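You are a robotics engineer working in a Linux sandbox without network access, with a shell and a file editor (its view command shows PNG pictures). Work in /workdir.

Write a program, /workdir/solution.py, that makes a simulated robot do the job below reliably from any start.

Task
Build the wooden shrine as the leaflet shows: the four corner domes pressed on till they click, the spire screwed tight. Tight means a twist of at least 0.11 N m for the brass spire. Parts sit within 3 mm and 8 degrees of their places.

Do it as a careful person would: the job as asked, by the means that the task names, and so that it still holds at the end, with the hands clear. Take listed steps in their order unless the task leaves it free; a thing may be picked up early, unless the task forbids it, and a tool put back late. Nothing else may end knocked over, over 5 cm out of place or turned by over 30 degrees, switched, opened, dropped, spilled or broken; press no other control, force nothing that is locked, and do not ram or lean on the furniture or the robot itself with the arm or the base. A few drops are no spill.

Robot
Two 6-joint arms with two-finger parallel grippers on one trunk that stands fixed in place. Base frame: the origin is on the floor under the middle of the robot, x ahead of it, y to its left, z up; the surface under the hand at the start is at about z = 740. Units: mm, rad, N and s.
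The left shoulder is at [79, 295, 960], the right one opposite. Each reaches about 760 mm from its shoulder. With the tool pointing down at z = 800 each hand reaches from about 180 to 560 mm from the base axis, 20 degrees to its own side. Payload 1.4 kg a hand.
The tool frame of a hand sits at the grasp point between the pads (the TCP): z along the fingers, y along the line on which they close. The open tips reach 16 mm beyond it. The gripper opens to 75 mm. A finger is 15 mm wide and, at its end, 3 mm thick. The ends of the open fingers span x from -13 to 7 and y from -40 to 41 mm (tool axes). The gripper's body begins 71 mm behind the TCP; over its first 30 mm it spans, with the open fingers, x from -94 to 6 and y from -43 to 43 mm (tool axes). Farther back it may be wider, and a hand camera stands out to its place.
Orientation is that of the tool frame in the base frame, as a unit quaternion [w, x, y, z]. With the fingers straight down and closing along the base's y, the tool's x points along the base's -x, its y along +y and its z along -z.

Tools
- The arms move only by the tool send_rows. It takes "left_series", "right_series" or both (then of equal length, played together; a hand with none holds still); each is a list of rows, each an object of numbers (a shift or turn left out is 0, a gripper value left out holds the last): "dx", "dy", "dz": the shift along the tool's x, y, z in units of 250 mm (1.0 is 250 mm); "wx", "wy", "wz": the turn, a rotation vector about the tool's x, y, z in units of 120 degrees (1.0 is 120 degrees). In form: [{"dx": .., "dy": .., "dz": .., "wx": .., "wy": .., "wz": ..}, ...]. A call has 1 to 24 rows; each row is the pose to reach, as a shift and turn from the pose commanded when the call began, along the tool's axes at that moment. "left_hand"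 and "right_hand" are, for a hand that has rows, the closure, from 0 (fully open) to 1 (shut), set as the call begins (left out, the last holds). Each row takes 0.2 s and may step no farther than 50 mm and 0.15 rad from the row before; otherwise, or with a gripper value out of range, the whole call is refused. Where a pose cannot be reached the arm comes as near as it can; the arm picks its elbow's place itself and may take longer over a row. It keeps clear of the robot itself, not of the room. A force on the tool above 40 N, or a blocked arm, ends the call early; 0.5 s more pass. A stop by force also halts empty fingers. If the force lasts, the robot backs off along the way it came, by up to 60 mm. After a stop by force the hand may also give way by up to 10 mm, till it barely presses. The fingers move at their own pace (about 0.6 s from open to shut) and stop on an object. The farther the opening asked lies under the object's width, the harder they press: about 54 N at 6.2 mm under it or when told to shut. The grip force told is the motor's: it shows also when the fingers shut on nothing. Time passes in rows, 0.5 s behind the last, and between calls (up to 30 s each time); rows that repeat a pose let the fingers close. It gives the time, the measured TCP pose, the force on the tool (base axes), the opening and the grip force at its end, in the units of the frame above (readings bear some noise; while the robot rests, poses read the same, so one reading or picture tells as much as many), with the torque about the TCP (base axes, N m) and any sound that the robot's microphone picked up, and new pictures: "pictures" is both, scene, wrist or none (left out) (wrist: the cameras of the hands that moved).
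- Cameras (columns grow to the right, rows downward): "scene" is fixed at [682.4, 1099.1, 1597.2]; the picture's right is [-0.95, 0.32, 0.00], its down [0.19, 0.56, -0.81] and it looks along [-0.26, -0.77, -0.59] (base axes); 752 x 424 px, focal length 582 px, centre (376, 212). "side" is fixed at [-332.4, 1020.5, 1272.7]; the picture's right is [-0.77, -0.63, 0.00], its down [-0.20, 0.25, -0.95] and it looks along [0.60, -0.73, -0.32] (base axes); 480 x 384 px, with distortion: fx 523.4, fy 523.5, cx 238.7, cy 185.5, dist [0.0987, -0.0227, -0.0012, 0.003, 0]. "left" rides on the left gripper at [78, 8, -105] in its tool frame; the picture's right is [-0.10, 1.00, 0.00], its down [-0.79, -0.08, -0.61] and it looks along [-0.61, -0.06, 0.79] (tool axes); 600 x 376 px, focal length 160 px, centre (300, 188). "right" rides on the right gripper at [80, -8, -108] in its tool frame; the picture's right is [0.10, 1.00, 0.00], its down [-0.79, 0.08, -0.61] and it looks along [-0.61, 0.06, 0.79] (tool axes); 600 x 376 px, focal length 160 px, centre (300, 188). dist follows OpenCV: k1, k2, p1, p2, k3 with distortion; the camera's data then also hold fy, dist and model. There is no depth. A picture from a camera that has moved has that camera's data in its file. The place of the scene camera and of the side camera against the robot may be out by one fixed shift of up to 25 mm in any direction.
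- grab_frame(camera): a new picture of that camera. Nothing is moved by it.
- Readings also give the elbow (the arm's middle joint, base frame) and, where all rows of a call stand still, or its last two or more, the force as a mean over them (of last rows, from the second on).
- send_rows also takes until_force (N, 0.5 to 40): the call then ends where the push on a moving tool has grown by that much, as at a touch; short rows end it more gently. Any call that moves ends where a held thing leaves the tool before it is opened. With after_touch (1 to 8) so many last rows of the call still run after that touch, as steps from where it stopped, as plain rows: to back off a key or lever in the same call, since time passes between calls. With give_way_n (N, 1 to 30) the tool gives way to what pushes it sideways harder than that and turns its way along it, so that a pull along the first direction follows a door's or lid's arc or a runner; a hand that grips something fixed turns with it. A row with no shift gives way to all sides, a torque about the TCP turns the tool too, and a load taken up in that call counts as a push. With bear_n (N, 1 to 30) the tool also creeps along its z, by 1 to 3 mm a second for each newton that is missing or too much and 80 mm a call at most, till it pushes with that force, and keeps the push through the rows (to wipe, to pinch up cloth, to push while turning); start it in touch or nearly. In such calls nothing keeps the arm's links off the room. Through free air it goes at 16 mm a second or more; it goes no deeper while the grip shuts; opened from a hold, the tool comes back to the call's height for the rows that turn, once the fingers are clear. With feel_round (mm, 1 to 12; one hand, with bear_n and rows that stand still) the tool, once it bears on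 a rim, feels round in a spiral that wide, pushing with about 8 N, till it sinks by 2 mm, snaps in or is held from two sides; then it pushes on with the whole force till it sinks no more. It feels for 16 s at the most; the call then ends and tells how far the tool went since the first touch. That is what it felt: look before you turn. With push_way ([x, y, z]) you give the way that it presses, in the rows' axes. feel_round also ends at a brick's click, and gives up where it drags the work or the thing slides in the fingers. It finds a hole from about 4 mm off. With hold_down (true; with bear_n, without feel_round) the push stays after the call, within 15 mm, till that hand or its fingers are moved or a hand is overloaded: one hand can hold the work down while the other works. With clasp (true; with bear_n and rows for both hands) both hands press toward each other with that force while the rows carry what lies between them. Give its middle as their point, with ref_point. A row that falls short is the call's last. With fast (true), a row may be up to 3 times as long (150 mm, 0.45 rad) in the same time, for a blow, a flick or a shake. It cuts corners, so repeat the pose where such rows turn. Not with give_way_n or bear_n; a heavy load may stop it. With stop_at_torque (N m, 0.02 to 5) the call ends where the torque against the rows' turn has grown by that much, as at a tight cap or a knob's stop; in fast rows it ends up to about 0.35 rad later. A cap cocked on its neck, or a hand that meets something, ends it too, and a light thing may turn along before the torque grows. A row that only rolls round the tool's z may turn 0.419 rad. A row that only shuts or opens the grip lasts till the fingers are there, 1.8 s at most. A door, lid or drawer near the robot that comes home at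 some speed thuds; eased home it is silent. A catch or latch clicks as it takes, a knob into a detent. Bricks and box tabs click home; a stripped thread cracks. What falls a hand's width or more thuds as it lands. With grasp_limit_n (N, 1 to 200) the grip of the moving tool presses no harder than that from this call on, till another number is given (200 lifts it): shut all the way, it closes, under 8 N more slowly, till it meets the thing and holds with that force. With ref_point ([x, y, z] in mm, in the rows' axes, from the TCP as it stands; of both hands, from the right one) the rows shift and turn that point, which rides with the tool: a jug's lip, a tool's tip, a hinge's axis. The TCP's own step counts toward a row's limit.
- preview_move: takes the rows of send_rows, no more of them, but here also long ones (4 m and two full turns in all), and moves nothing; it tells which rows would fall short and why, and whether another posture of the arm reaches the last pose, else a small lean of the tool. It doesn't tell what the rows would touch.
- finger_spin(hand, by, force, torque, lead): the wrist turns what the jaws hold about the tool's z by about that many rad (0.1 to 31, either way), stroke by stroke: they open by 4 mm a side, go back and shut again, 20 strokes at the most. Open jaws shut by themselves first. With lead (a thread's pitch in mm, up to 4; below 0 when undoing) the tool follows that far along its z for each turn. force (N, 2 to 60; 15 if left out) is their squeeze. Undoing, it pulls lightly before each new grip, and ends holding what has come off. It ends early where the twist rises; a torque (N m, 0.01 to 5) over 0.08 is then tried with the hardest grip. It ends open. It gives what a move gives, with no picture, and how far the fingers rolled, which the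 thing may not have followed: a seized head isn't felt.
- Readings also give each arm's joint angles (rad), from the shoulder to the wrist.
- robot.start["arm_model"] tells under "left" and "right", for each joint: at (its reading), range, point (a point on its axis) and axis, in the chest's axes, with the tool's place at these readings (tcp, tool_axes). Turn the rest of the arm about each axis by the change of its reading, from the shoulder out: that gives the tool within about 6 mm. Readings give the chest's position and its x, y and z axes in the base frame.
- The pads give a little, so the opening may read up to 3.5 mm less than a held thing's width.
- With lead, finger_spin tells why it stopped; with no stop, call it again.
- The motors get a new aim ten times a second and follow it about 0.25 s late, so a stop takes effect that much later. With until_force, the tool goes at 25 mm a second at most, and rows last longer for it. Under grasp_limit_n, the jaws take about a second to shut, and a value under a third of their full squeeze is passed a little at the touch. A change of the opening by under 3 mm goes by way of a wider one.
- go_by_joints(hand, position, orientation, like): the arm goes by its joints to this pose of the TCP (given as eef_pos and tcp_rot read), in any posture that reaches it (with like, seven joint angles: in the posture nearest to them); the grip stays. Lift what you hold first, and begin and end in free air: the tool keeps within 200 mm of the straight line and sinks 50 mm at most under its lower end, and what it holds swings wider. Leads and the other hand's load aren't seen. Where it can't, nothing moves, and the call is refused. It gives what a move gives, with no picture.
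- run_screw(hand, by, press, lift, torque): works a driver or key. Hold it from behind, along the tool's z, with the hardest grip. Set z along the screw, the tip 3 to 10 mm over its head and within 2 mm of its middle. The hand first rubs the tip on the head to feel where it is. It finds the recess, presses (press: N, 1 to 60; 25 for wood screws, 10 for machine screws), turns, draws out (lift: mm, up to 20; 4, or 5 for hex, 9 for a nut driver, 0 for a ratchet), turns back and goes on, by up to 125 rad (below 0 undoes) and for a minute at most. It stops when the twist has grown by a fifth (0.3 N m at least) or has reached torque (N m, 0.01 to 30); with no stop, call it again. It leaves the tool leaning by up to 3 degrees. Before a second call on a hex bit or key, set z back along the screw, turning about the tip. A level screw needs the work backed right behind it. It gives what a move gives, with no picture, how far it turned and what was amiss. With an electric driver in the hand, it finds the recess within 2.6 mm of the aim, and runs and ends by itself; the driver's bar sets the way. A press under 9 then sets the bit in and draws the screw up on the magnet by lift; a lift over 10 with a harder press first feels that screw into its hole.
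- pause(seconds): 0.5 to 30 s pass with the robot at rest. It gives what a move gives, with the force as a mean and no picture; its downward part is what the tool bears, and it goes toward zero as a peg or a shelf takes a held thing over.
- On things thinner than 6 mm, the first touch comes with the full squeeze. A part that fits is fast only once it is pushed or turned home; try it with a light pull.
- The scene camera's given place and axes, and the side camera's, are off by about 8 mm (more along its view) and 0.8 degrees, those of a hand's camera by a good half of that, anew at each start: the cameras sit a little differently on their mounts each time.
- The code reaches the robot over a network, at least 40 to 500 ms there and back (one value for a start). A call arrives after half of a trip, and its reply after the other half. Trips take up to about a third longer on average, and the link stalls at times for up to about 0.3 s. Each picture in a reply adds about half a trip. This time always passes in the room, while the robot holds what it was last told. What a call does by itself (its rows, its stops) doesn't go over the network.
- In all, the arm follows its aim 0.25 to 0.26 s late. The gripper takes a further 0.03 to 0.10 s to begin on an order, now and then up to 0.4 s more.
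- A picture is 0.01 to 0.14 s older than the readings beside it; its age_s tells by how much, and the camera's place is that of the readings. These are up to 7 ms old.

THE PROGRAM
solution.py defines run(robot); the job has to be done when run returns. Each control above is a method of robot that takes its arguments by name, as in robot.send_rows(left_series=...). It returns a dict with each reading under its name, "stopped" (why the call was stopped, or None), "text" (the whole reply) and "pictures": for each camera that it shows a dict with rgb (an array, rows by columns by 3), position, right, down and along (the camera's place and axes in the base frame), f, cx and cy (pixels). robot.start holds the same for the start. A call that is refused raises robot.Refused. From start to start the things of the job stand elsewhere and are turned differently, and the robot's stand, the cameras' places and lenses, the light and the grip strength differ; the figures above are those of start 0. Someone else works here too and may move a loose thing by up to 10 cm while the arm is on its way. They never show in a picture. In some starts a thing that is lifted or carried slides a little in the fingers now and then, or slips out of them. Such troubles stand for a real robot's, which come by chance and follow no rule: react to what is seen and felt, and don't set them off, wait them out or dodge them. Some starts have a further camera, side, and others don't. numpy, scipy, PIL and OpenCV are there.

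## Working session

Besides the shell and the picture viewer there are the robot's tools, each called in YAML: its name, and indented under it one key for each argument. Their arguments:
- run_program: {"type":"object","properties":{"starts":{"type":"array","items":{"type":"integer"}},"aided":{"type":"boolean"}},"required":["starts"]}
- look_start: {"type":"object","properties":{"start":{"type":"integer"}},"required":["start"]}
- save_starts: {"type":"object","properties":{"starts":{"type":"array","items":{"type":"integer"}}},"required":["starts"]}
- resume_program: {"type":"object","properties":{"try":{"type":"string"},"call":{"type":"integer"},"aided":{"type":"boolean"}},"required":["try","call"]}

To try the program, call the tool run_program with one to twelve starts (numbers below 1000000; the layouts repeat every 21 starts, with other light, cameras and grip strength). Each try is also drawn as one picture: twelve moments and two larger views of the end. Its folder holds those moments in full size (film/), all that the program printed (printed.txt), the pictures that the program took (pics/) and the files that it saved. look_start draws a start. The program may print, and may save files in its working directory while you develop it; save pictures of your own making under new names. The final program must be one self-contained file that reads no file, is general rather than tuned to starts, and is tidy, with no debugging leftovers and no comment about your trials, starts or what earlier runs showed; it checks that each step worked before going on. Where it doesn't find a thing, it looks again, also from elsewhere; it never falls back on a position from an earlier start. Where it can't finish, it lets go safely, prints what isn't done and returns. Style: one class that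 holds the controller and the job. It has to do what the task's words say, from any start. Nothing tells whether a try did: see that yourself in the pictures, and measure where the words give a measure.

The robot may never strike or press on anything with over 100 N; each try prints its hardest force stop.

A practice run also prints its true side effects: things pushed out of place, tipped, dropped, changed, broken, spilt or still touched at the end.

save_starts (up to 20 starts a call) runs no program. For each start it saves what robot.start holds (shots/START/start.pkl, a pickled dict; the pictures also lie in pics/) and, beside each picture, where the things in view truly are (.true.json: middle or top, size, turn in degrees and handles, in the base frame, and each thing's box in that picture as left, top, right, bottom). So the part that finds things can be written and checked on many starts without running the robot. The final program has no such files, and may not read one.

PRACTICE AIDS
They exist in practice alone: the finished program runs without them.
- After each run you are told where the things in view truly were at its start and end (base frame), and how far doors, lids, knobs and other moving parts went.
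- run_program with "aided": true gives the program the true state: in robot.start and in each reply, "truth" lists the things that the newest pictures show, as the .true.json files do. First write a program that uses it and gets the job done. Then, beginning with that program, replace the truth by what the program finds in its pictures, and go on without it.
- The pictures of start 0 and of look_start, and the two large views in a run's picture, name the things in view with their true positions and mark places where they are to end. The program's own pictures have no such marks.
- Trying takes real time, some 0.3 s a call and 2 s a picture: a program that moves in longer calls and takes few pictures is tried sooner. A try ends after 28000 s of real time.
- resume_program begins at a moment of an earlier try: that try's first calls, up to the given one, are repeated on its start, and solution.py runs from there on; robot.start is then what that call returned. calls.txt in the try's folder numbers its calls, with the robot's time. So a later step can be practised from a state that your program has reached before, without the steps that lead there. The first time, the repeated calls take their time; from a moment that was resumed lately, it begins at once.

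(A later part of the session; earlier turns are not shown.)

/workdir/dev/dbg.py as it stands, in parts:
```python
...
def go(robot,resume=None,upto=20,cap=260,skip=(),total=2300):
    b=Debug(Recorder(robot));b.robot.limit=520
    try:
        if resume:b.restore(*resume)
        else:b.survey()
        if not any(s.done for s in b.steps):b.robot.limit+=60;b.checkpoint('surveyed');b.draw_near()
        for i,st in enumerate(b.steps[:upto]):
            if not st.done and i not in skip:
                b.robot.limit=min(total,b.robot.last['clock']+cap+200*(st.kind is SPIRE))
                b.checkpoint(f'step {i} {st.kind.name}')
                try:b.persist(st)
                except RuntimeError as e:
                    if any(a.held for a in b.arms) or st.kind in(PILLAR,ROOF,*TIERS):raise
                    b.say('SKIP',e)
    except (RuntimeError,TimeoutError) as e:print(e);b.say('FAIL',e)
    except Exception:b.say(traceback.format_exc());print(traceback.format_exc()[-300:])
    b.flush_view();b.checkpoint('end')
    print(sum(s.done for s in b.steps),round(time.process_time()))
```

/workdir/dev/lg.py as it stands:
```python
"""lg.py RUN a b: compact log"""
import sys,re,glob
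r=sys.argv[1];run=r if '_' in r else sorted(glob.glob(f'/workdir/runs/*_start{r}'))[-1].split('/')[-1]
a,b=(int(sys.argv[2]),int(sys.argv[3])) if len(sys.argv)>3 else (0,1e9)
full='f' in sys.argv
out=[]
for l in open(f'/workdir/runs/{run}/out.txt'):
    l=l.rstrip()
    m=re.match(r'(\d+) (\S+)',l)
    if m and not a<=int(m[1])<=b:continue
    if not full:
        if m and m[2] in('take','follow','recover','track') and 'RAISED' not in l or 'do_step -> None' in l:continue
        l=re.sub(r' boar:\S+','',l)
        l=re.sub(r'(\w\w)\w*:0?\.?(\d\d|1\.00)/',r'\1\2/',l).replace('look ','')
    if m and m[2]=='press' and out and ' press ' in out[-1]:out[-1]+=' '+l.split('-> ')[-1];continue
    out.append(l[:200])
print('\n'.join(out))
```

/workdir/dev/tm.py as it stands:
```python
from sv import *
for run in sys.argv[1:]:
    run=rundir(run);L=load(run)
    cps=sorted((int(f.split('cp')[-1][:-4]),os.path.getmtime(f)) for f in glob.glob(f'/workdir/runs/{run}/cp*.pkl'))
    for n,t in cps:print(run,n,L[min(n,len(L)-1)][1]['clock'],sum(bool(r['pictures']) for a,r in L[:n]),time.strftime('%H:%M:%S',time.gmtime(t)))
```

```bash
cd /workdir/dev; cat > sm.py <<'E'
"""sm.py NNN [starts]: summary of a batch"""
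import sys,re,glob
for d in sorted(glob.glob(f'/workdir/runs/{sys.argv[1]}_*'),key=lambda d:int(d.split('start')[-1])):
    if len(sys.argv)>2 and d.split('start')[-1] not in sys.argv[2:]:continue
    o=[];last=None
    for l in open(d+'/out.txt'):
        w=l.split()
        if len(w)<2:continue
        if w[1]=='stir':o.append(w[2][:2]+str(l.count('~'))+('!' if 'False' in l else ''))
        elif 'RAISED' in l and w[1] in('do_step','recover') or w[1] in('FAIL',) or 'Error' in l:
            m=l.split('RAISED')[-1].strip().replace('the ','')[:60]
            if m!=last:o.append(f'[{w[0]} {m}]')
            last=m
        elif w[1]=='==':
            last=None
            if w[2] in('surveyed','end'):o.append('T'+w[-1][:-3])
        elif w[1]=='plan' and 'last=False' in l:o.append('+')
    print(d.split('start')[-1]+':',*o)
E
python3 sm.py 023; python3 tm.py 9 | sed -n '1p;$p'; python3 tm.py 15 | sed -n '1p;$p'; python3 lg.py 9 560 800 | grep -v "^... [rl] " | cut -c1-150
```

```text
0: T249 se0 ba6 ra1 ra7! ra7! ra1 la1 la1 pi2 pi4 pi1 pi7! pi7! pi7! [393 pillar does not go in] pi7! pi6 ro0 do0 do0 do0 [514 dome is out of reach] [526 large tier is out of reach] [526 526 FAIL large tier could not be fitted] T783
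2: [67 67 FAIL no place to look from] T138
5: T290 se0 [140 back screen is out of reach] [149 railing is not where it was] ra1 ra4 la1 la0 pi1 pi1 pi1 pi0 ro0 do1 do0 do0 do1 + la7 mi6 sm3 sp7! sp5 [736 crest is out of reach] T1117
6: T323 se0 ba1 ra2 ra0 la2 la2 pi0 pi1 pi0 pi3 ro7! ro7! ro7! [392 roof does not go in] ro1 do0 do0 + [453 no free way for arm] + [482 a move was refused: row 1 steps farther than a row can; noth] do1 [522 dome is not where it was] [525 a move was refused: row 1 steps farther than a row can; noth] [534 a move was refused: row 1 steps farther than a row can; noth] + [542 a move was refused: row 1 steps farther than a row can; noth] + + + + + + + [549 549 FAIL large tier could not be fitted] T897
8: T312 se1 ba0 ra1 ra0 la1 la0 pi0 pi1 pi0 pi0 ro0 + do2 [382 a move was refused: row 1 steps farther than a row can; noth] do2 [397 stopped in row 1 (left hand): arm was blocked; commanded pos] do1 [434 stopped in row 1 (left hand): held thing left tool; commande] [435 dome is not in fingers] [471 dome is out of reach] [471 dome is out of reach] + do0 [512 dome is out of reach] + la0 mi0 sm0 sp1 cr4 T1187
9: T433 se0 ba3 ra6 ra2 la0 la2 pi0 pi4 pi4 pi5 + [375 roof is not in fingers] ro0 do0 do0 do0 + do0 [522 large tier is not where it was] la4 mi0 sm0 + sp0 cr2 T1549
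10: T415 se0 ba6 ra2 ra4 la1 [261 lamp is out of reach] [281 a move was refused: row 1 steps farther than a row can; noth] [288 288 FAIL pillar could not be fitted] T615
11: T266 se1 ba0 [136 back screen does not sit right] ba0 [158 railing is out of reach] ra1 la0 la3 pi1 pi0 pi1 pi0 + ro0 + [376 a move was refused: row 1 steps farther than a row can; noth] [402 402 FAIL dome could not be fitted] T699
12: T272 se1 ba0 ra1 ra1 la0 la2 pi4 pi3 pi2 pi2 ro0 do0 do0 [376 dome is not where it was] do0 [410 dome is out of reach] + la7 mi7 sm0 [525 small tier does not sit right] sm1 sp4 cr1 T1191
13: T376 se0 [145 seat does not sit right] [147 seat is out of reach] ba0 [168 back screen is not where it was] [239 239 FAIL out of time] T610
14: [13 13 FAIL plinth was not found] T24
15: T363 se1 [148 back screen is out of reach] [152 railing is not where it was] ra1 ra0 la1 la0 pi0 pi0 pi0 pi0 ro0 do0 do0 do0 do0 [441 large tier is out of reach] [453 453 FAIL large tier could not be fitted] T764
023_start9 139 433.7 64 05:34:28
023_start9 799 1549.3 240 06:07:14
023_start15 125 363.5 56 05:34:24
023_start15 453 764.5 160 05:45:45
561 heard: pop
562 heard: pop
565 stir large tier True -0.4,0.7,53.4 1.0,0.2,37.6 2.0,-2.6,35.7 ~1.1,0.1,35.0 3.5,-1.2,34.7 ~1.5,3.7,22.5 1.6,-3.3,21.1 ~1.3,-0.4,20.2 3.5,-2.8,20.0
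569 aside 2.7 above -0.3 angle 0.9
570 aside 0.4 above 0.1 angle 0.3
570 == step 16 middle tier cpu 201 clock 1135.20
570 plan middle tier16 -> <left w64 c8.2 last=True [350.5 -65.  930.3] y-173 t0.0 lean40>
589 stir middle tier True -1.0,0.3,32.0 -2.1,-0.0,14.0 -0.8,-0.3,-0.1
593 aside 2.9 above 0.5 angle 0.6
594 aside 0.6 above -0.0 angle 1.9
594 == step 17 small tier cpu 204 clock 1171.40
594 plan small tier17 -> <right w35 c7.5 last=True [350.2 -64.9 950.1] y-173 t0.1 lean30>
611 stir small tier True -0.4,-0.7,13.2 -0.5,-0.1,0.3
615 aside 1.6 above 1.1 angle 0.5
616 aside 0.2 above 0.1 angle 1.1
616 == step 18 spire cpu 206 clock 1205.10
616 plan spire18 -> <left w26 c12.2 last=False [320.6 128.8 749. ] y42 t0.0 lean0>
635 register spire18 [320.1 130.2 749. ] y43 t0.0 -> None
636 plan spire18 -> <right w26 c6.2 last=True [349.9 -65.3 972.9] y37 t0.2 lean30>
653 stir spire True -1.0,-0.3,4.4 -1.0,-0.4,-0.2
657 aside 1.2 above -1.0 angle 1.0
658 aside 0.9 above 0.1 angle 0.1
658 plan_strokes -> [right [-2.8 -4.9 21.3] y-120 t140.0 2.09]
670 stroke 0 24.70 [9. 6. 6. 7. 6. 6.] [351.1 -65.8 897.4] y-174 t0.4
681 stroke 1 25.00 [ 7. -3.  8. 13.  3. 12.] [351.2 -65.8 897.4] y-174 t0.3
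692 stroke 2 24.70 [ 7.  7.  9.  6. 10.  7.] [351.3 -65.8 897.5] y-174 t0.2
703 stroke 3 24.70 [ 6. 10. 14.  8.  9.  9.] [351.4 -66.  897.4] y-174 t0.2
714 stroke 4 25.00 [ 2.  2. 15.  5.  9.  9.] [351.4 -66.1 897.4] y-174 t0.2
724 stroke 5 24.70 [10.  9. 11.  7.  5.  9.] [351.3 -66.3 897.4] y-174 t0.2
735 stroke 6 24.70 [ 8. 10. 14.  8.  4. 10.] [351.2 -66.4 897.4] y-174 t0.1
746 stroke 7 24.70 [ 5.  6. -5. 10.  5.  8.] [351.1 -66.6 897.4] y-174 t0.1
757 stroke 8 24.70 [ 2.  6.  8. 11. 14.  8.] [351.3 -66.7 897.4] y-174 t0.1
764 heard: pop, pop
768 stroke 9 25.20 [24. 21. 50. 67. 75. 52.] [351.6 -66.7 897.4] y-174 t0.1
772 == step 19 crest cpu 227 clock 1503.30
772 plan crest19 -> <right w5 c10.1 last=True [404.8 -61.  901.4] y-174 t0.1 lean30>
794 stir crest True 0.4,-0.2,6.7 ~0.7,-2.1,6.6 ~0.7,-0.2,1.3 0.3,-0.0,-0.5
798 aside 2.0 above 0.1 angle 0.5
799 aside 0.2 above -0.3 angle 0.1
799 == end cpu 230 clock 1549.30
```

View /workdir/runs/023_start9/film.png

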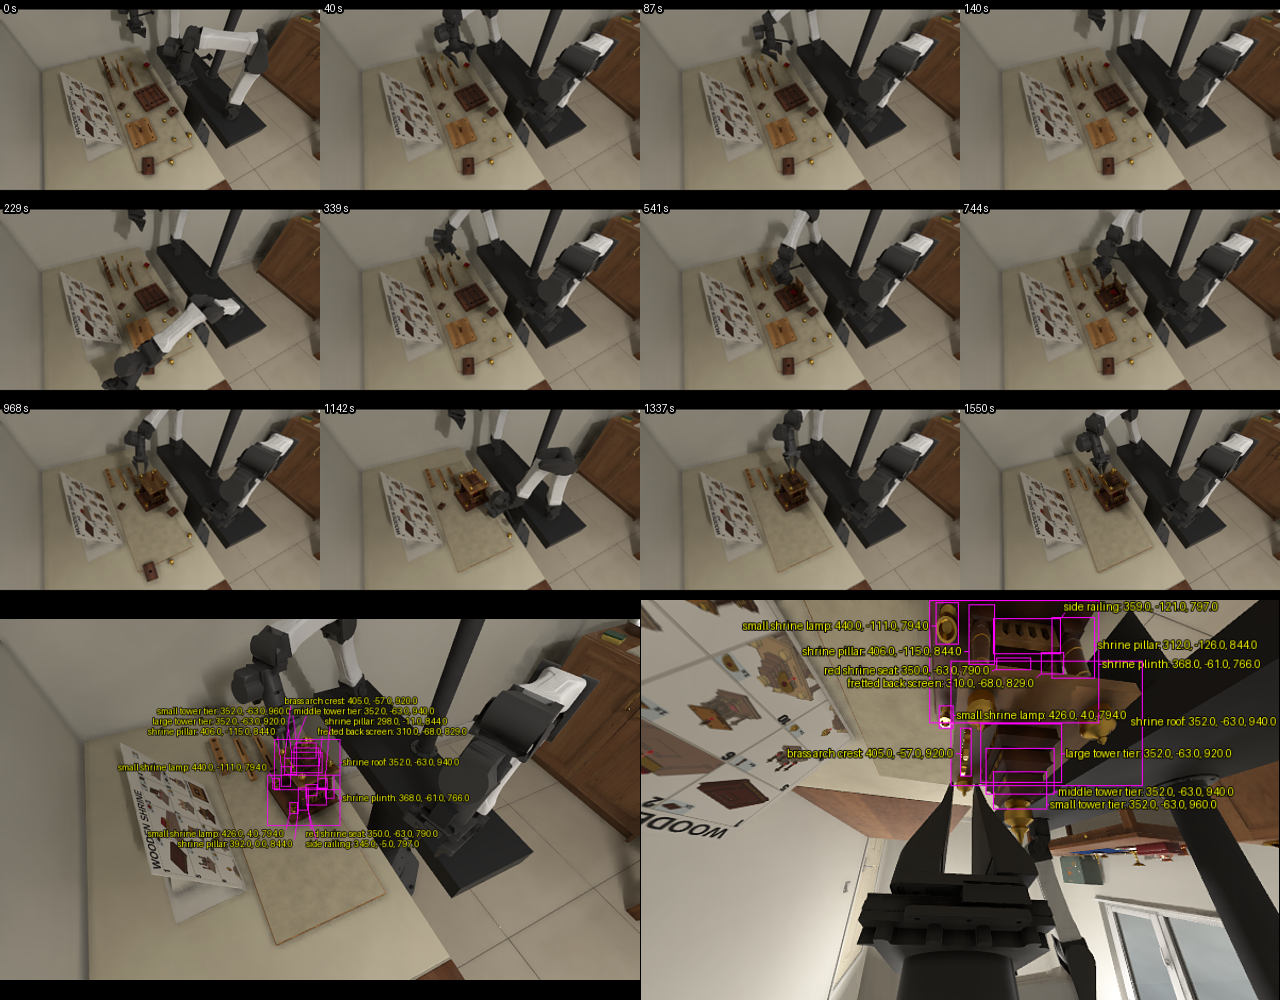

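```bash
cd /workdir/dev; wc -l src/*.py; cat src/a_geometry.py src/b_parts.py
```

```text
  255 src/a_geometry.py
  124 src/b_parts.py
  193 src/c_vision.py
  413 src/d_core.py
  214 src/e_find.py
   72 src/f_plan.py
  176 src/g_handle.py
   97 src/h_job.py
 1544 total
"""Builds the wooden shrine with two soft arms and their hand cameras.

The outlines of the known parts are fitted to each picture. One Kalman filter keeps the poses of
the parts together with the errors of the arms, so every look also calibrates the robot. A planner
picks the hand, the grasp and any stops on the way for each part, and every step is checked.
Units are mm, rad and N. A part's origin is the middle of its foot, and its x points to the back.
"""
from itertools import product
from types import SimpleNamespace

import cv2
import numpy as np
from scipy.sparse.csgraph import dijkstra
from scipy.spatial.transform import Rotation

X, Y, Z = np.eye(3)
DEG = np.pi / 180


def record(**fields):
    """A bundle of named values that equals only itself."""
    return SimpleNamespace(identity=object(), **fields)


# Rigid motions. Most of these also work on stacks.

def norm(v):
    return np.linalg.norm(v, axis=-1)


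def unit(v):
    return v / np.maximum(norm(v), 1e-9)[..., None]


def ramp(value, zero, one):
    return np.clip((value - zero) / (one - zero), 0, 1)


def pose(shift=(0, 0, 0), spin=(0, 0, 0)):
    shift, spin = np.broadcast_arrays(np.asarray(shift, float), np.asarray(spin, float))
    matrix = np.zeros(shift.shape[:-1] + (4, 4))
    turn = Rotation.from_rotvec(spin.reshape(-1, 3).copy()).as_matrix()
    matrix[..., :3, :3] = turn.reshape(shift.shape + (3,))
    matrix[..., :3, 3] = shift
    matrix[..., 3, 3] = 1
    return matrix


def about(axis, angle):
    return pose(spin=np.multiply.outer(angle, axis))


def twist(matrix):
    return np.r_[matrix[:3, 3], Rotation.from_matrix(matrix[:3, :3]).as_rotvec()]


def inverse(matrix):
    return np.linalg.inv(matrix)


def moved(matrix, points):
    """The points under each of the given poses."""
    points = np.asarray(points, float)
    flat = points.reshape(-1, 3) @ matrix[..., :3, :3].swapaxes(-1, -2) + matrix[..., None, :3, 3]
    return flat.reshape(matrix.shape[:-2] + points.shape)


def adjoint(matrix):
    """Carries a small motion (shift, spin) from a frame into that frame's parent."""
    result = np.zeros((6, 6))
    result[:3, :3] = result[3:, 3:] = matrix[:3, :3]
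    result[:3, 3:] = np.cross(matrix[:3, 3], matrix[:3, :3].T).T
    return result


DOWN = about(Y, np.pi)


# Shapes: unions of convex slabs, each spanned between two rings of points.

GROUND, DARK, LIGHT, BRASS, RED, PAPER, HOLE, GRIPPER = range(8)


def rect(z, half_x, half_y, x=0, y=0):
    return np.array([[x + a * half_x, y + b * half_y, z] for a, b in ((1, 1), (-1, 1), (-1, -1), (1, -1))], float)


def circle(z, radius, x=0, y=0):
    angle = np.arange(16) * np.pi / 8
    return np.c_[np.cos(angle), np.sin(angle), 0 * angle] * radius * 1.006 + [x, y, z]


def loft(material, *rings):
    return [(material, a, b) for a, b in zip(rings, rings[1:])]


def box(material, bottom, top, *outline):
    return loft(material, rect(bottom, *outline), rect(top, *outline))


def lathe(material, *profile):
    return loft(material, *[circle(z, radius) for z, radius in profile])


def tapered(*profile):
    return loft(BRASS, *[rect(z, half, half) for z, half in profile])


def corners(slabs):
    return np.array([np.r_[a, b] for _, a, b in slabs])


def side_normals(a, b):
    normals = unit(np.cross(np.roll(b, -1, 0) - a, b - np.roll(a, -1, 0)))
    middle = (a + b).mean(0) / 2
    up = unit(np.cross(a[1] - a[0], a[2] - a[1]))
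    return normals * np.sign(((a - middle) * normals).sum(1))[:, None], up * np.sign(up @ (middle - a[0]))


def solid(slabs):
    """A shape that rays can be cast at."""
    planes = []
    for _, a, b in slabs:
        sides, up = side_normals(a, b)
        faces = np.r_[np.c_[sides, (sides * a).sum(1)], [np.r_[-up, -up @ a[0]], np.r_[up, up @ b[0]]]]
        planes.append(np.resize(faces, (18, 4)))
    hulls = [np.r_[a, b] for _, a, b in slabs]
    points = np.concatenate(hulls)
    middle = (points.min(0) + points.max(0)) / 2
    return record(planes=np.array(planes), hulls=hulls, materials=np.array([slab[0] for slab in slabs]),
                  centres=np.array([hull.mean(0) for hull in hulls]), points=points,
                  radii=np.array([norm(hull - hull.mean(0)).max() for hull in hulls]),
                  middle=middle, radius=norm(points - middle).max())


def shape(slabs, holes=(), spacing=2.5):
    """A solid with samples along all edges that can show as its outline or as the rim of a hole."""
    samples = []

    def edge(start, end, first, second, material):
        length = norm(end - start)
        count = max(1, round(length / spacing))
        if length > 0.8:
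            for share in (np.arange(count) + 0.5) / count:
                samples.append([*(start + (end - start) * share), *((end - start) / count), *first, *second, material])

    for material, a, b in slabs:
        sides, up = side_normals(a, b)
        for i in range(len(a)):
            edge(a[i - 1], a[i], sides[i - 1], -up, material)
            edge(b[i - 1], b[i], sides[i - 1], up, material)
            edge(a[i], b[i], sides[i], sides[i - 1], material)
    for ring in holes:
        for start, end in zip(ring, np.roll(ring, -1, 0)):
            edge(start, end, Z, unit(np.cross(end - start, Z)), HOLE)
    samples = np.array(samples)
    result = solid(slabs)
    result.edges = record(point=samples[:, :3], run=samples[:, 3:6], first=samples[:, 6:9],
                          second=samples[:, 9:12], material=samples[:, 12].astype(int))
    return result


def cast(bodies, origin, rays):
    """Distance along unit rays to the nearest of some (solid, pose) pairs, and the material met."""
    distance, material = np.full(len(rays), np.inf), np.full(len(rays), GROUND)
    for body, place in bodies:
        start, ways = (origin - place[:3, 3]) @ place[:3, :3], rays @ place[:3, :3]
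        offsets = body.centres - start
        ray, slab = np.nonzero((offsets ** 2).sum(1) - (ways @ offsets.T) ** 2 < body.radii ** 2)
        if len(ray):
            slope = np.einsum('nmi,ni->nm', body.planes[slab, :, :3], ways[ray])
            slope[np.abs(slope) < 1e-9] = 1e-9
            crossing = (body.planes[..., 3] - body.planes[..., :3] @ start)[slab] / slope
            enter = np.where(slope < 0, crossing, -np.inf).max(1)
            leave = np.where(slope > 0, crossing, np.inf).min(1)
            hits = np.nonzero((enter > 0) & (enter < np.minimum(leave, distance[ray])))[0]
            hits = hits[np.argsort(-enter[hits])]
            distance[ray[hits]], material[ray[hits]] = enter[hits], body.materials[slab[hits]]
    return distance, material


def gaps(movers, blocks, limit):
    """For each set of moving blocks, its least distance to the fixed ones (by separating axes)."""
    result = np.full(len(movers), float(limit))
    low, high = movers.min(2)[:, :, None], movers.max(2)[:, :, None]
    near = ((low < blocks.max(1) + limit) & (high > blocks.min(1) - limit)).all(-1)
    case, mover, block = np.nonzero(near)
    first, second = np.triu_indices(12, 1)
    for start in range(0, len(case), 1000):
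        chunk = slice(start, start + 1000)
        a, b = movers[case[chunk], mover[chunk]], blocks[block[chunk]]
        runs = np.concatenate([c[:, [1, 3, 4, 5, 6, 7]] - c[:, [0, 0, 0, 1, 2, 3]] for c in (a, b)], 1)
        axes = unit(np.cross(runs[:, first], runs[:, second]) + 1e-6).swapaxes(1, 2)
        a, b = a @ axes, b @ axes
        np.minimum.at(result, case[chunk], np.maximum(a.min(1) - b.max(1), b.min(1) - a.max(1)).max(1))
    return result


# The arm as built. Poses are taken from its shoulder, angles in the order of its six joints.

LINKS = np.array([[0, 0, 0], [20, 0, 0], [0, 0, 264], [245, 0, 60], [0, 0, -74], [0, 0, 0]], float)
AXES = np.array([Z, Y, Y, Y, X, Z])
FLANGE = pose((-44, 0, -166.3)) @ DOWN
LIMITS = np.array([[-2.0, -1.0, -1.17, -3.106, -1.535, -2.059], [2.0, 2.059, 1.483, -0.035, 1.535, 2.059]])
LINK_WEIGHTS = np.array([0, 14.4, 9.6, 4.6, 3.9, 6.9])
LINK_MIDDLES = np.array([[0, 0, 0], [0, 0, 132], [122, 0, 30], [50, 0, -59], [0, 0, 0], [-10, 0, -65]], float)
PAD, EYE = np.array([1.0, 0, 10]), np.array([79, 0, -106])
FOREARM = corners(box(GRIPPER, 25, 95, 125, 38, 155))
WRIST = corners(box(GRIPPER, -105, 30, 62, 36, 28))
RAIL = box(GRIPPER, -88, -58, 51, 46, -44)
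PALM = (box(GRIPPER, -101, -70, 50, 43, -44) + box(GRIPPER, -200, -101, 33, 33, -44)
        + box(GRIPPER, -128, -108, 42, 8, 30) + box(GRIPPER, -132, -98, 17, 22, 85))


def fingers(opening):
    def ring(z, back, thickness, side):
        return rect(z, (7 - back) / 2, thickness / 2, (7 + back) / 2, side * (opening + thickness) / 2)

    return [slab for side in (1, -1) for slab in loft(
        GRIPPER, ring(16, -3, 3, side), ring(-31, -51, 17.5, side))
        + loft(GRIPPER, ring(-31, -90, 17.5, side), ring(-70, -92, 33, side))]


def link_frames(angles):
    frames = [np.eye(4)]
    for i in range(6):
        frames.append(frames[-1] @ pose(LINKS[i], np.multiply.outer(angles[..., i], AXES[i])))
    return frames[1:] + [frames[-1] @ FLANGE]


def joint_angles(tool):
    """Inverse kinematics. A pose out of reach gives an elbow angle beyond its limit."""
    wrist = tool @ inverse(FLANGE)
    swing = np.arctan2(wrist[..., 1, 3], wrist[..., 0, 3])
    wrist = about(Z, -swing) @ wrist
    pitch = np.arctan2(wrist[..., 0, 2], wrist[..., 2, 2])
    out = wrist[..., 0, 3] - LINKS[1, 0] - LINKS[4, 2] * np.sin(pitch)
    up = wrist[..., 2, 3] - LINKS[4, 2] * np.cos(pitch)
    upper, fore = norm(LINKS[2:4])
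    bend = np.arccos(np.clip((out ** 2 + up ** 2 - upper ** 2 - fore ** 2) / (2 * upper * fore), -1, 0.989))
    shoulder = np.arctan2(out, up) - np.arctan2(fore * np.sin(bend), upper + fore * np.cos(bend))
    elbow = bend - np.arctan2(LINKS[3, 0], LINKS[3, 2])
    return np.stack([swing, shoulder, elbow, pitch - shoulder - elbow, np.arcsin(np.clip(-wrist[..., 1, 2], -1, 1)),
                     np.arctan2(wrist[..., 1, 0], wrist[..., 1, 1])], -1)


def joint_room(angles):
    return np.minimum((angles - LIMITS[0]) * [1, 1, 0.6, 1, 1, 1], LIMITS[1] - angles).min(-1)


def gravity_torques(angles):
    frames = link_frames(angles)[:6]
    middles = np.array([moved(frame, middle) for frame, middle in zip(frames, LINK_MIDDLES)])
    return np.array([frame[:3, :3] @ AXES[i] @ np.cross(Z, LINK_WEIGHTS[i:] @ (middles[i:] - frame[:3, 3]))
                     for i, frame in enumerate(frames)]) / 1000


# The kit.

TABLE = 740
BOARD_HALF, BOARD_HEIGHT = np.array([160, 400]), 9
TABLE_REACH = np.array([[-220, -605], [420, 590]])
ROOM = corners(box(GROUND, -60, 0, 450, 900, 230, 280) + box(GROUND, -60, 900, 900, 50, 0, -660))
UNSEEN_ROOM = corners(box(GROUND, 0, 2000, 900, 50, 0, -610) + box(GROUND, 0, 1030, 100, 900, 760))
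BENCH = corners(box(GROUND, 800, 890, 150, 490) + box(GROUND, 890, 1700, 45, 45))
ROUND = 24


def kind(name, material, body, blocks, symmetry=1, pinches=(), rests=()):
    """A sort of part. A pinch is (point, widths along x and y, cost); a rest is a way that can point down."""
    grasps = []
    for point, widths, cost in pinches:
        for step, lean in product(range(0, ROUND, 1 if symmetry == ROUND else 6), range(-180, 180, 10)):
            width = widths[step % 12 != 6]
            if width:
                hold = pose(point, Z * step * 15 * DEG) @ about(Y, -lean * DEG) @ DOWN @ pose(-PAD)
                spots = moved(inverse(hold), corners(blocks)) - EYE
                unseen = 12 * max((spots[..., 0] / spots[..., 2].clip(1)).max() - 0.05, 0) + 3 * ramp(norm(spots).min(), 85, 50)
                least = step % (ROUND // symmetry)
                family = (*moved(about(Z, (least - step) * 15 * DEG), point).round().astype(int), least, lean)
                grasps.append((hold, width, cost + min(unseen, 6) * (body.radius < 100), family))
    if grasps and symmetry < ROUND:
        hands = {width: corners(PALM + fingers(width + 4)) for width in {grasp[1] for grasp in grasps}}
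        room = gaps(np.array([moved(hold, hands[width]) for hold, width, _, _ in grasps]), corners(blocks), 2)
        grasps = [grasp for grasp, gap in zip(grasps, room) if gap > 1]
    holds, widths, costs, families = zip(*grasps) if grasps else ((), (), (), ())
    poses, feet = [], body.points if rests else corners(blocks)
    for down in (-Z, *rests):
        rest = pose(spin=Rotation.align_vectors([-Z], [down])[0].as_rotvec())
        poses.append(pose(-np.r_[moved(rest, body.middle)[:2], moved(rest, feet)[..., 2].min()]) @ rest)
    return record(name=name, material=material, shape=body, blocks=corners(blocks), symmetry=symmetry, rests=poses,
                  holds=np.array(holds), widths=np.array(widths), costs=np.array(costs, float),
                  families=np.unique(families, axis=0, return_inverse=True)[1].ravel())


def by_family(sort, costs):
    """The least cost in each family of holds, which are the same but for the part's symmetry."""
    order = np.argsort(sort.families)
    return np.minimum.reduceat(costs[..., order], np.unique(sort.families[order], return_index=True)[1], -1)


def turned_kind(name, profile, pinch_height, rests):
    radius = max(r for _, r in profile)
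    blocks = tapered((0, radius), (pinch_height + 6, radius), profile[-1])
    return kind(name, BRASS, shape(lathe(BRASS, *profile), spacing=2), blocks,
                ROUND, [(Z * pinch_height, (2 * radius, 2 * radius), 0)], rests)


def plate_kind(name, half, height, spots):
    slabs = box(LIGHT, 0, height, 3, half)
    return kind(name, LIGHT, shape(slabs), slabs, 2, [((0, y, z), (6, 0), cost) for y, z, cost in spots], [X])


def tier_kind(name, a, b):
    body = shape(box(DARK, 0, 12, a - 1.4, b - 1.4) + box(DARK, 12, 13, a, b)
                 + loft(DARK, rect(13, a, b), rect(20, a - 6.2, b - 8.3)), [rect(20, 6.4, 6.4)], 2)
    return kind(name, DARK, body, box(DARK, 0, 20, a, b), 2, [(Z * 12, (2 * a, 2 * b * (b < 33)), 0)], [Z])


POSTS = [(63, 58), (63, -58), (-31, 58), (-31, -58)]
RACKS = box(LIGHT, 9, 22, 13, 100, -30, -245.5) + box(LIGHT, 9, 22, 13, 112, 45, -245.5) \
    + box(LIGHT, 9, 25, 16, 96, 125, -295.5)
BOARD_SLABS = RACKS + box(GROUND, 0, BOARD_HEIGHT, *BOARD_HALF)
SHEET = loft(PAPER, rect(0, 1, 210), rect(262, 1, 210, 152))
ROOF_SLABS = box(LIGHT, 0, 12, 67, 78) + box(DARK, 12, 70, 6, 6)

BOARD = kind('board', LIGHT, shape(RACKS, spacing=4), BOARD_SLABS)
LEAFLET = kind('leaflet', PAPER, shape(SHEET, spacing=8), SHEET + box(PAPER, 0, 40, 80, 200, 110))
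PLINTH = kind(
    'plinth', DARK,
    shape(box(DARK, 13, 34, 83.8, 81.8) + box(DARK, 9, 13, 88.6, 86.6),
          [rect(34, 6.7, 6.7, *post) for post in POSTS] + [rect(34, 3.3, 45.4, 63), rect(34, 20.5, 25.5, 18)]
          + [ring for y in (58, -58) for ring in (rect(34, 33.4, 3.3, 16, y), circle(34, 9.5, -66, y))], 3.5),
    box(DARK, 0, 13, 89, 87) + box(DARK, 13, 26, 84, 82) + box(DARK, 26, 34, 40, 82, -44) + box(DARK, 26, 34, 22, 82, 62)
    + box(DARK, 26, 34, 22, 28, 18, 53.7) + box(DARK, 26, 34, 22, 28, 18, -53.7),
    1, [((18, y, 35.5), (0, 56), 0) for y in (53.7, -53.7)] + [((61.5, 0, 35.5), (45, 0), 0)])
ROOF = kind(
    'roof', LIGHT,
    shape(ROOF_SLABS + lathe(BRASS, (70, 2.5), (84, 2.5)),
          [circle(12, 4.5, x - 16, y) for x, y in POSTS] + [rect(12, 2.75, 29.4, -54)], 3),
    ROOF_SLABS + box(BRASS, 70, 84, 3, 3), 1, [(Z * 42, (12, 12), 0), (Z * 58, (12, 12), 0.2)])
PILLAR = kind(
    'pillar', DARK,
    shape(box(DARK, 0, 12, 6.3, 6.3) + box(DARK, 12, 35, 11, 11) + box(DARK, 117.3, 127.3, 11, 11)
          + lathe(DARK, (35, 8.5), (41.5, 7.1), (48, 8.9), (101, 6.8), (104, 8.8), (108.6, 6.9), (117.3, 10.2))
          + lathe(BRASS, (127.3, 4), (148, 4))),
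    box(DARK, 0, 127, 11, 11) + box(BRASS, 127, 148, 4, 4), 4, [(Z * 124.5, (22, 22), 0)], [X])
SEAT = kind(
    'seat', RED,
    shape(box(BRASS, 0, 18.2, 20, 25) + loft(RED, rect(18.2, 18, 23), rect(23, 18, 23), rect(26, 14, 19))),
    box(RED, 0, 26, 20, 25), 2, [(Z * 18, (40, 50), 0)], [X, Y, Z])
CREST = kind(
    'crest', BRASS,
    shape(loft(BRASS, *[rect(z, 2.5, half) for z, half in ((0, 29), (13, 29), (24, 22), (32, 12), (35, 2))])),
    box(BRASS, 0, 35, 2.5, 29), 1, [(Z * 22, (5, 0), 0)], [X, -X])
SCREEN = plate_kind('back screen', 45, 112, [(y, z, abs(y) / 100) for y in (0, 32, -32) for z in (98, 82)])
RAILING = plate_kind('railing', 33, 48, [(0, 39, 0), (22, 39, 0.5), (-22, 39, 0.5)])
PLATES = SCREEN, RAILING, CREST
LAMP = turned_kind('lamp', [(0, 9), (8.2, 9), (11, 3.9), (17.2, 5.3), (23.6, 3.9), (28.2, 10.4), (36.5, 10.5)],
                   30, [X - 0.04 * Z, Z])
DOME = turned_kind('dome', [(0, 10.8), (6, 10.8), (10.8, 11.7), (16.5, 10.4), (23, 2.5), (26, 2.9), (30.7, 0.3)],
                   12, [X - 0.08 * Z, X + 0.23 * Z])
SPIRE = turned_kind('spire', [(0, 12), (2, 12), (5, 8), (9.8, 12.8), (19, 13), (26, 6.8), (27, 8.5), (31.5, 3.7),
                              (42, 0.5)], 13, [X - 0.06 * Z, X + 0.52 * Z])
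TIERS = [tier_kind('large tier', 28.5, 40), tier_kind('middle tier', 23, 32), tier_kind('small tier', 17.5, 24)]

# The leaflet's steps: part, what it goes on, its place there, how deep it goes in, and its slot in the racks.
STEPS = (
    [(SEAT, PLINTH, pose((18, 0, 28)), 6, None), (SCREEN, PLINTH, pose((63, 0, 24)), 10, (45, -300, 12))]
    + [(RAILING, PLINTH, pose((16, y, 24), Z * np.pi / 2), 10, (-30, slot, 12)) for y, slot in ((58, -191), (-58, -299))]
    + [(LAMP, PLINTH, pose((-66, y, 27)), 7, None) for y in (58, -58)]
    + [(PILLAR, PLINTH, pose((x, y, 22)), 12, (125, -217 - 52 * i, 13)) for i, (x, y) in enumerate(POSTS)]
    + [(ROOF, PLINTH, pose((16, 0, 149)), 21, None)]
    + [(DOME, ROOF, pose((x - 16, y, 12)), 9, None) for x, y in POSTS]
    + [(tier, ROOF, pose(Z * z), 70 - z, None) for tier, z in zip(TIERS, (12, 32, 52))]
    + [(SPIRE, ROOF, pose(Z * 75), 9, None), (CREST, ROOF, pose((-54, 0, 4)), 8, (45, -175, 14))])
STOCKED_RACKS = kind('board', LIGHT, shape(
    RACKS + [(material, *np.split(hull + slot, 2)) for sort, _, _, _, slot in STEPS if slot
             for material, hull in zip(sort.shape.materials, sort.shape.hulls)], spacing=6), BOARD_SLABS)
```

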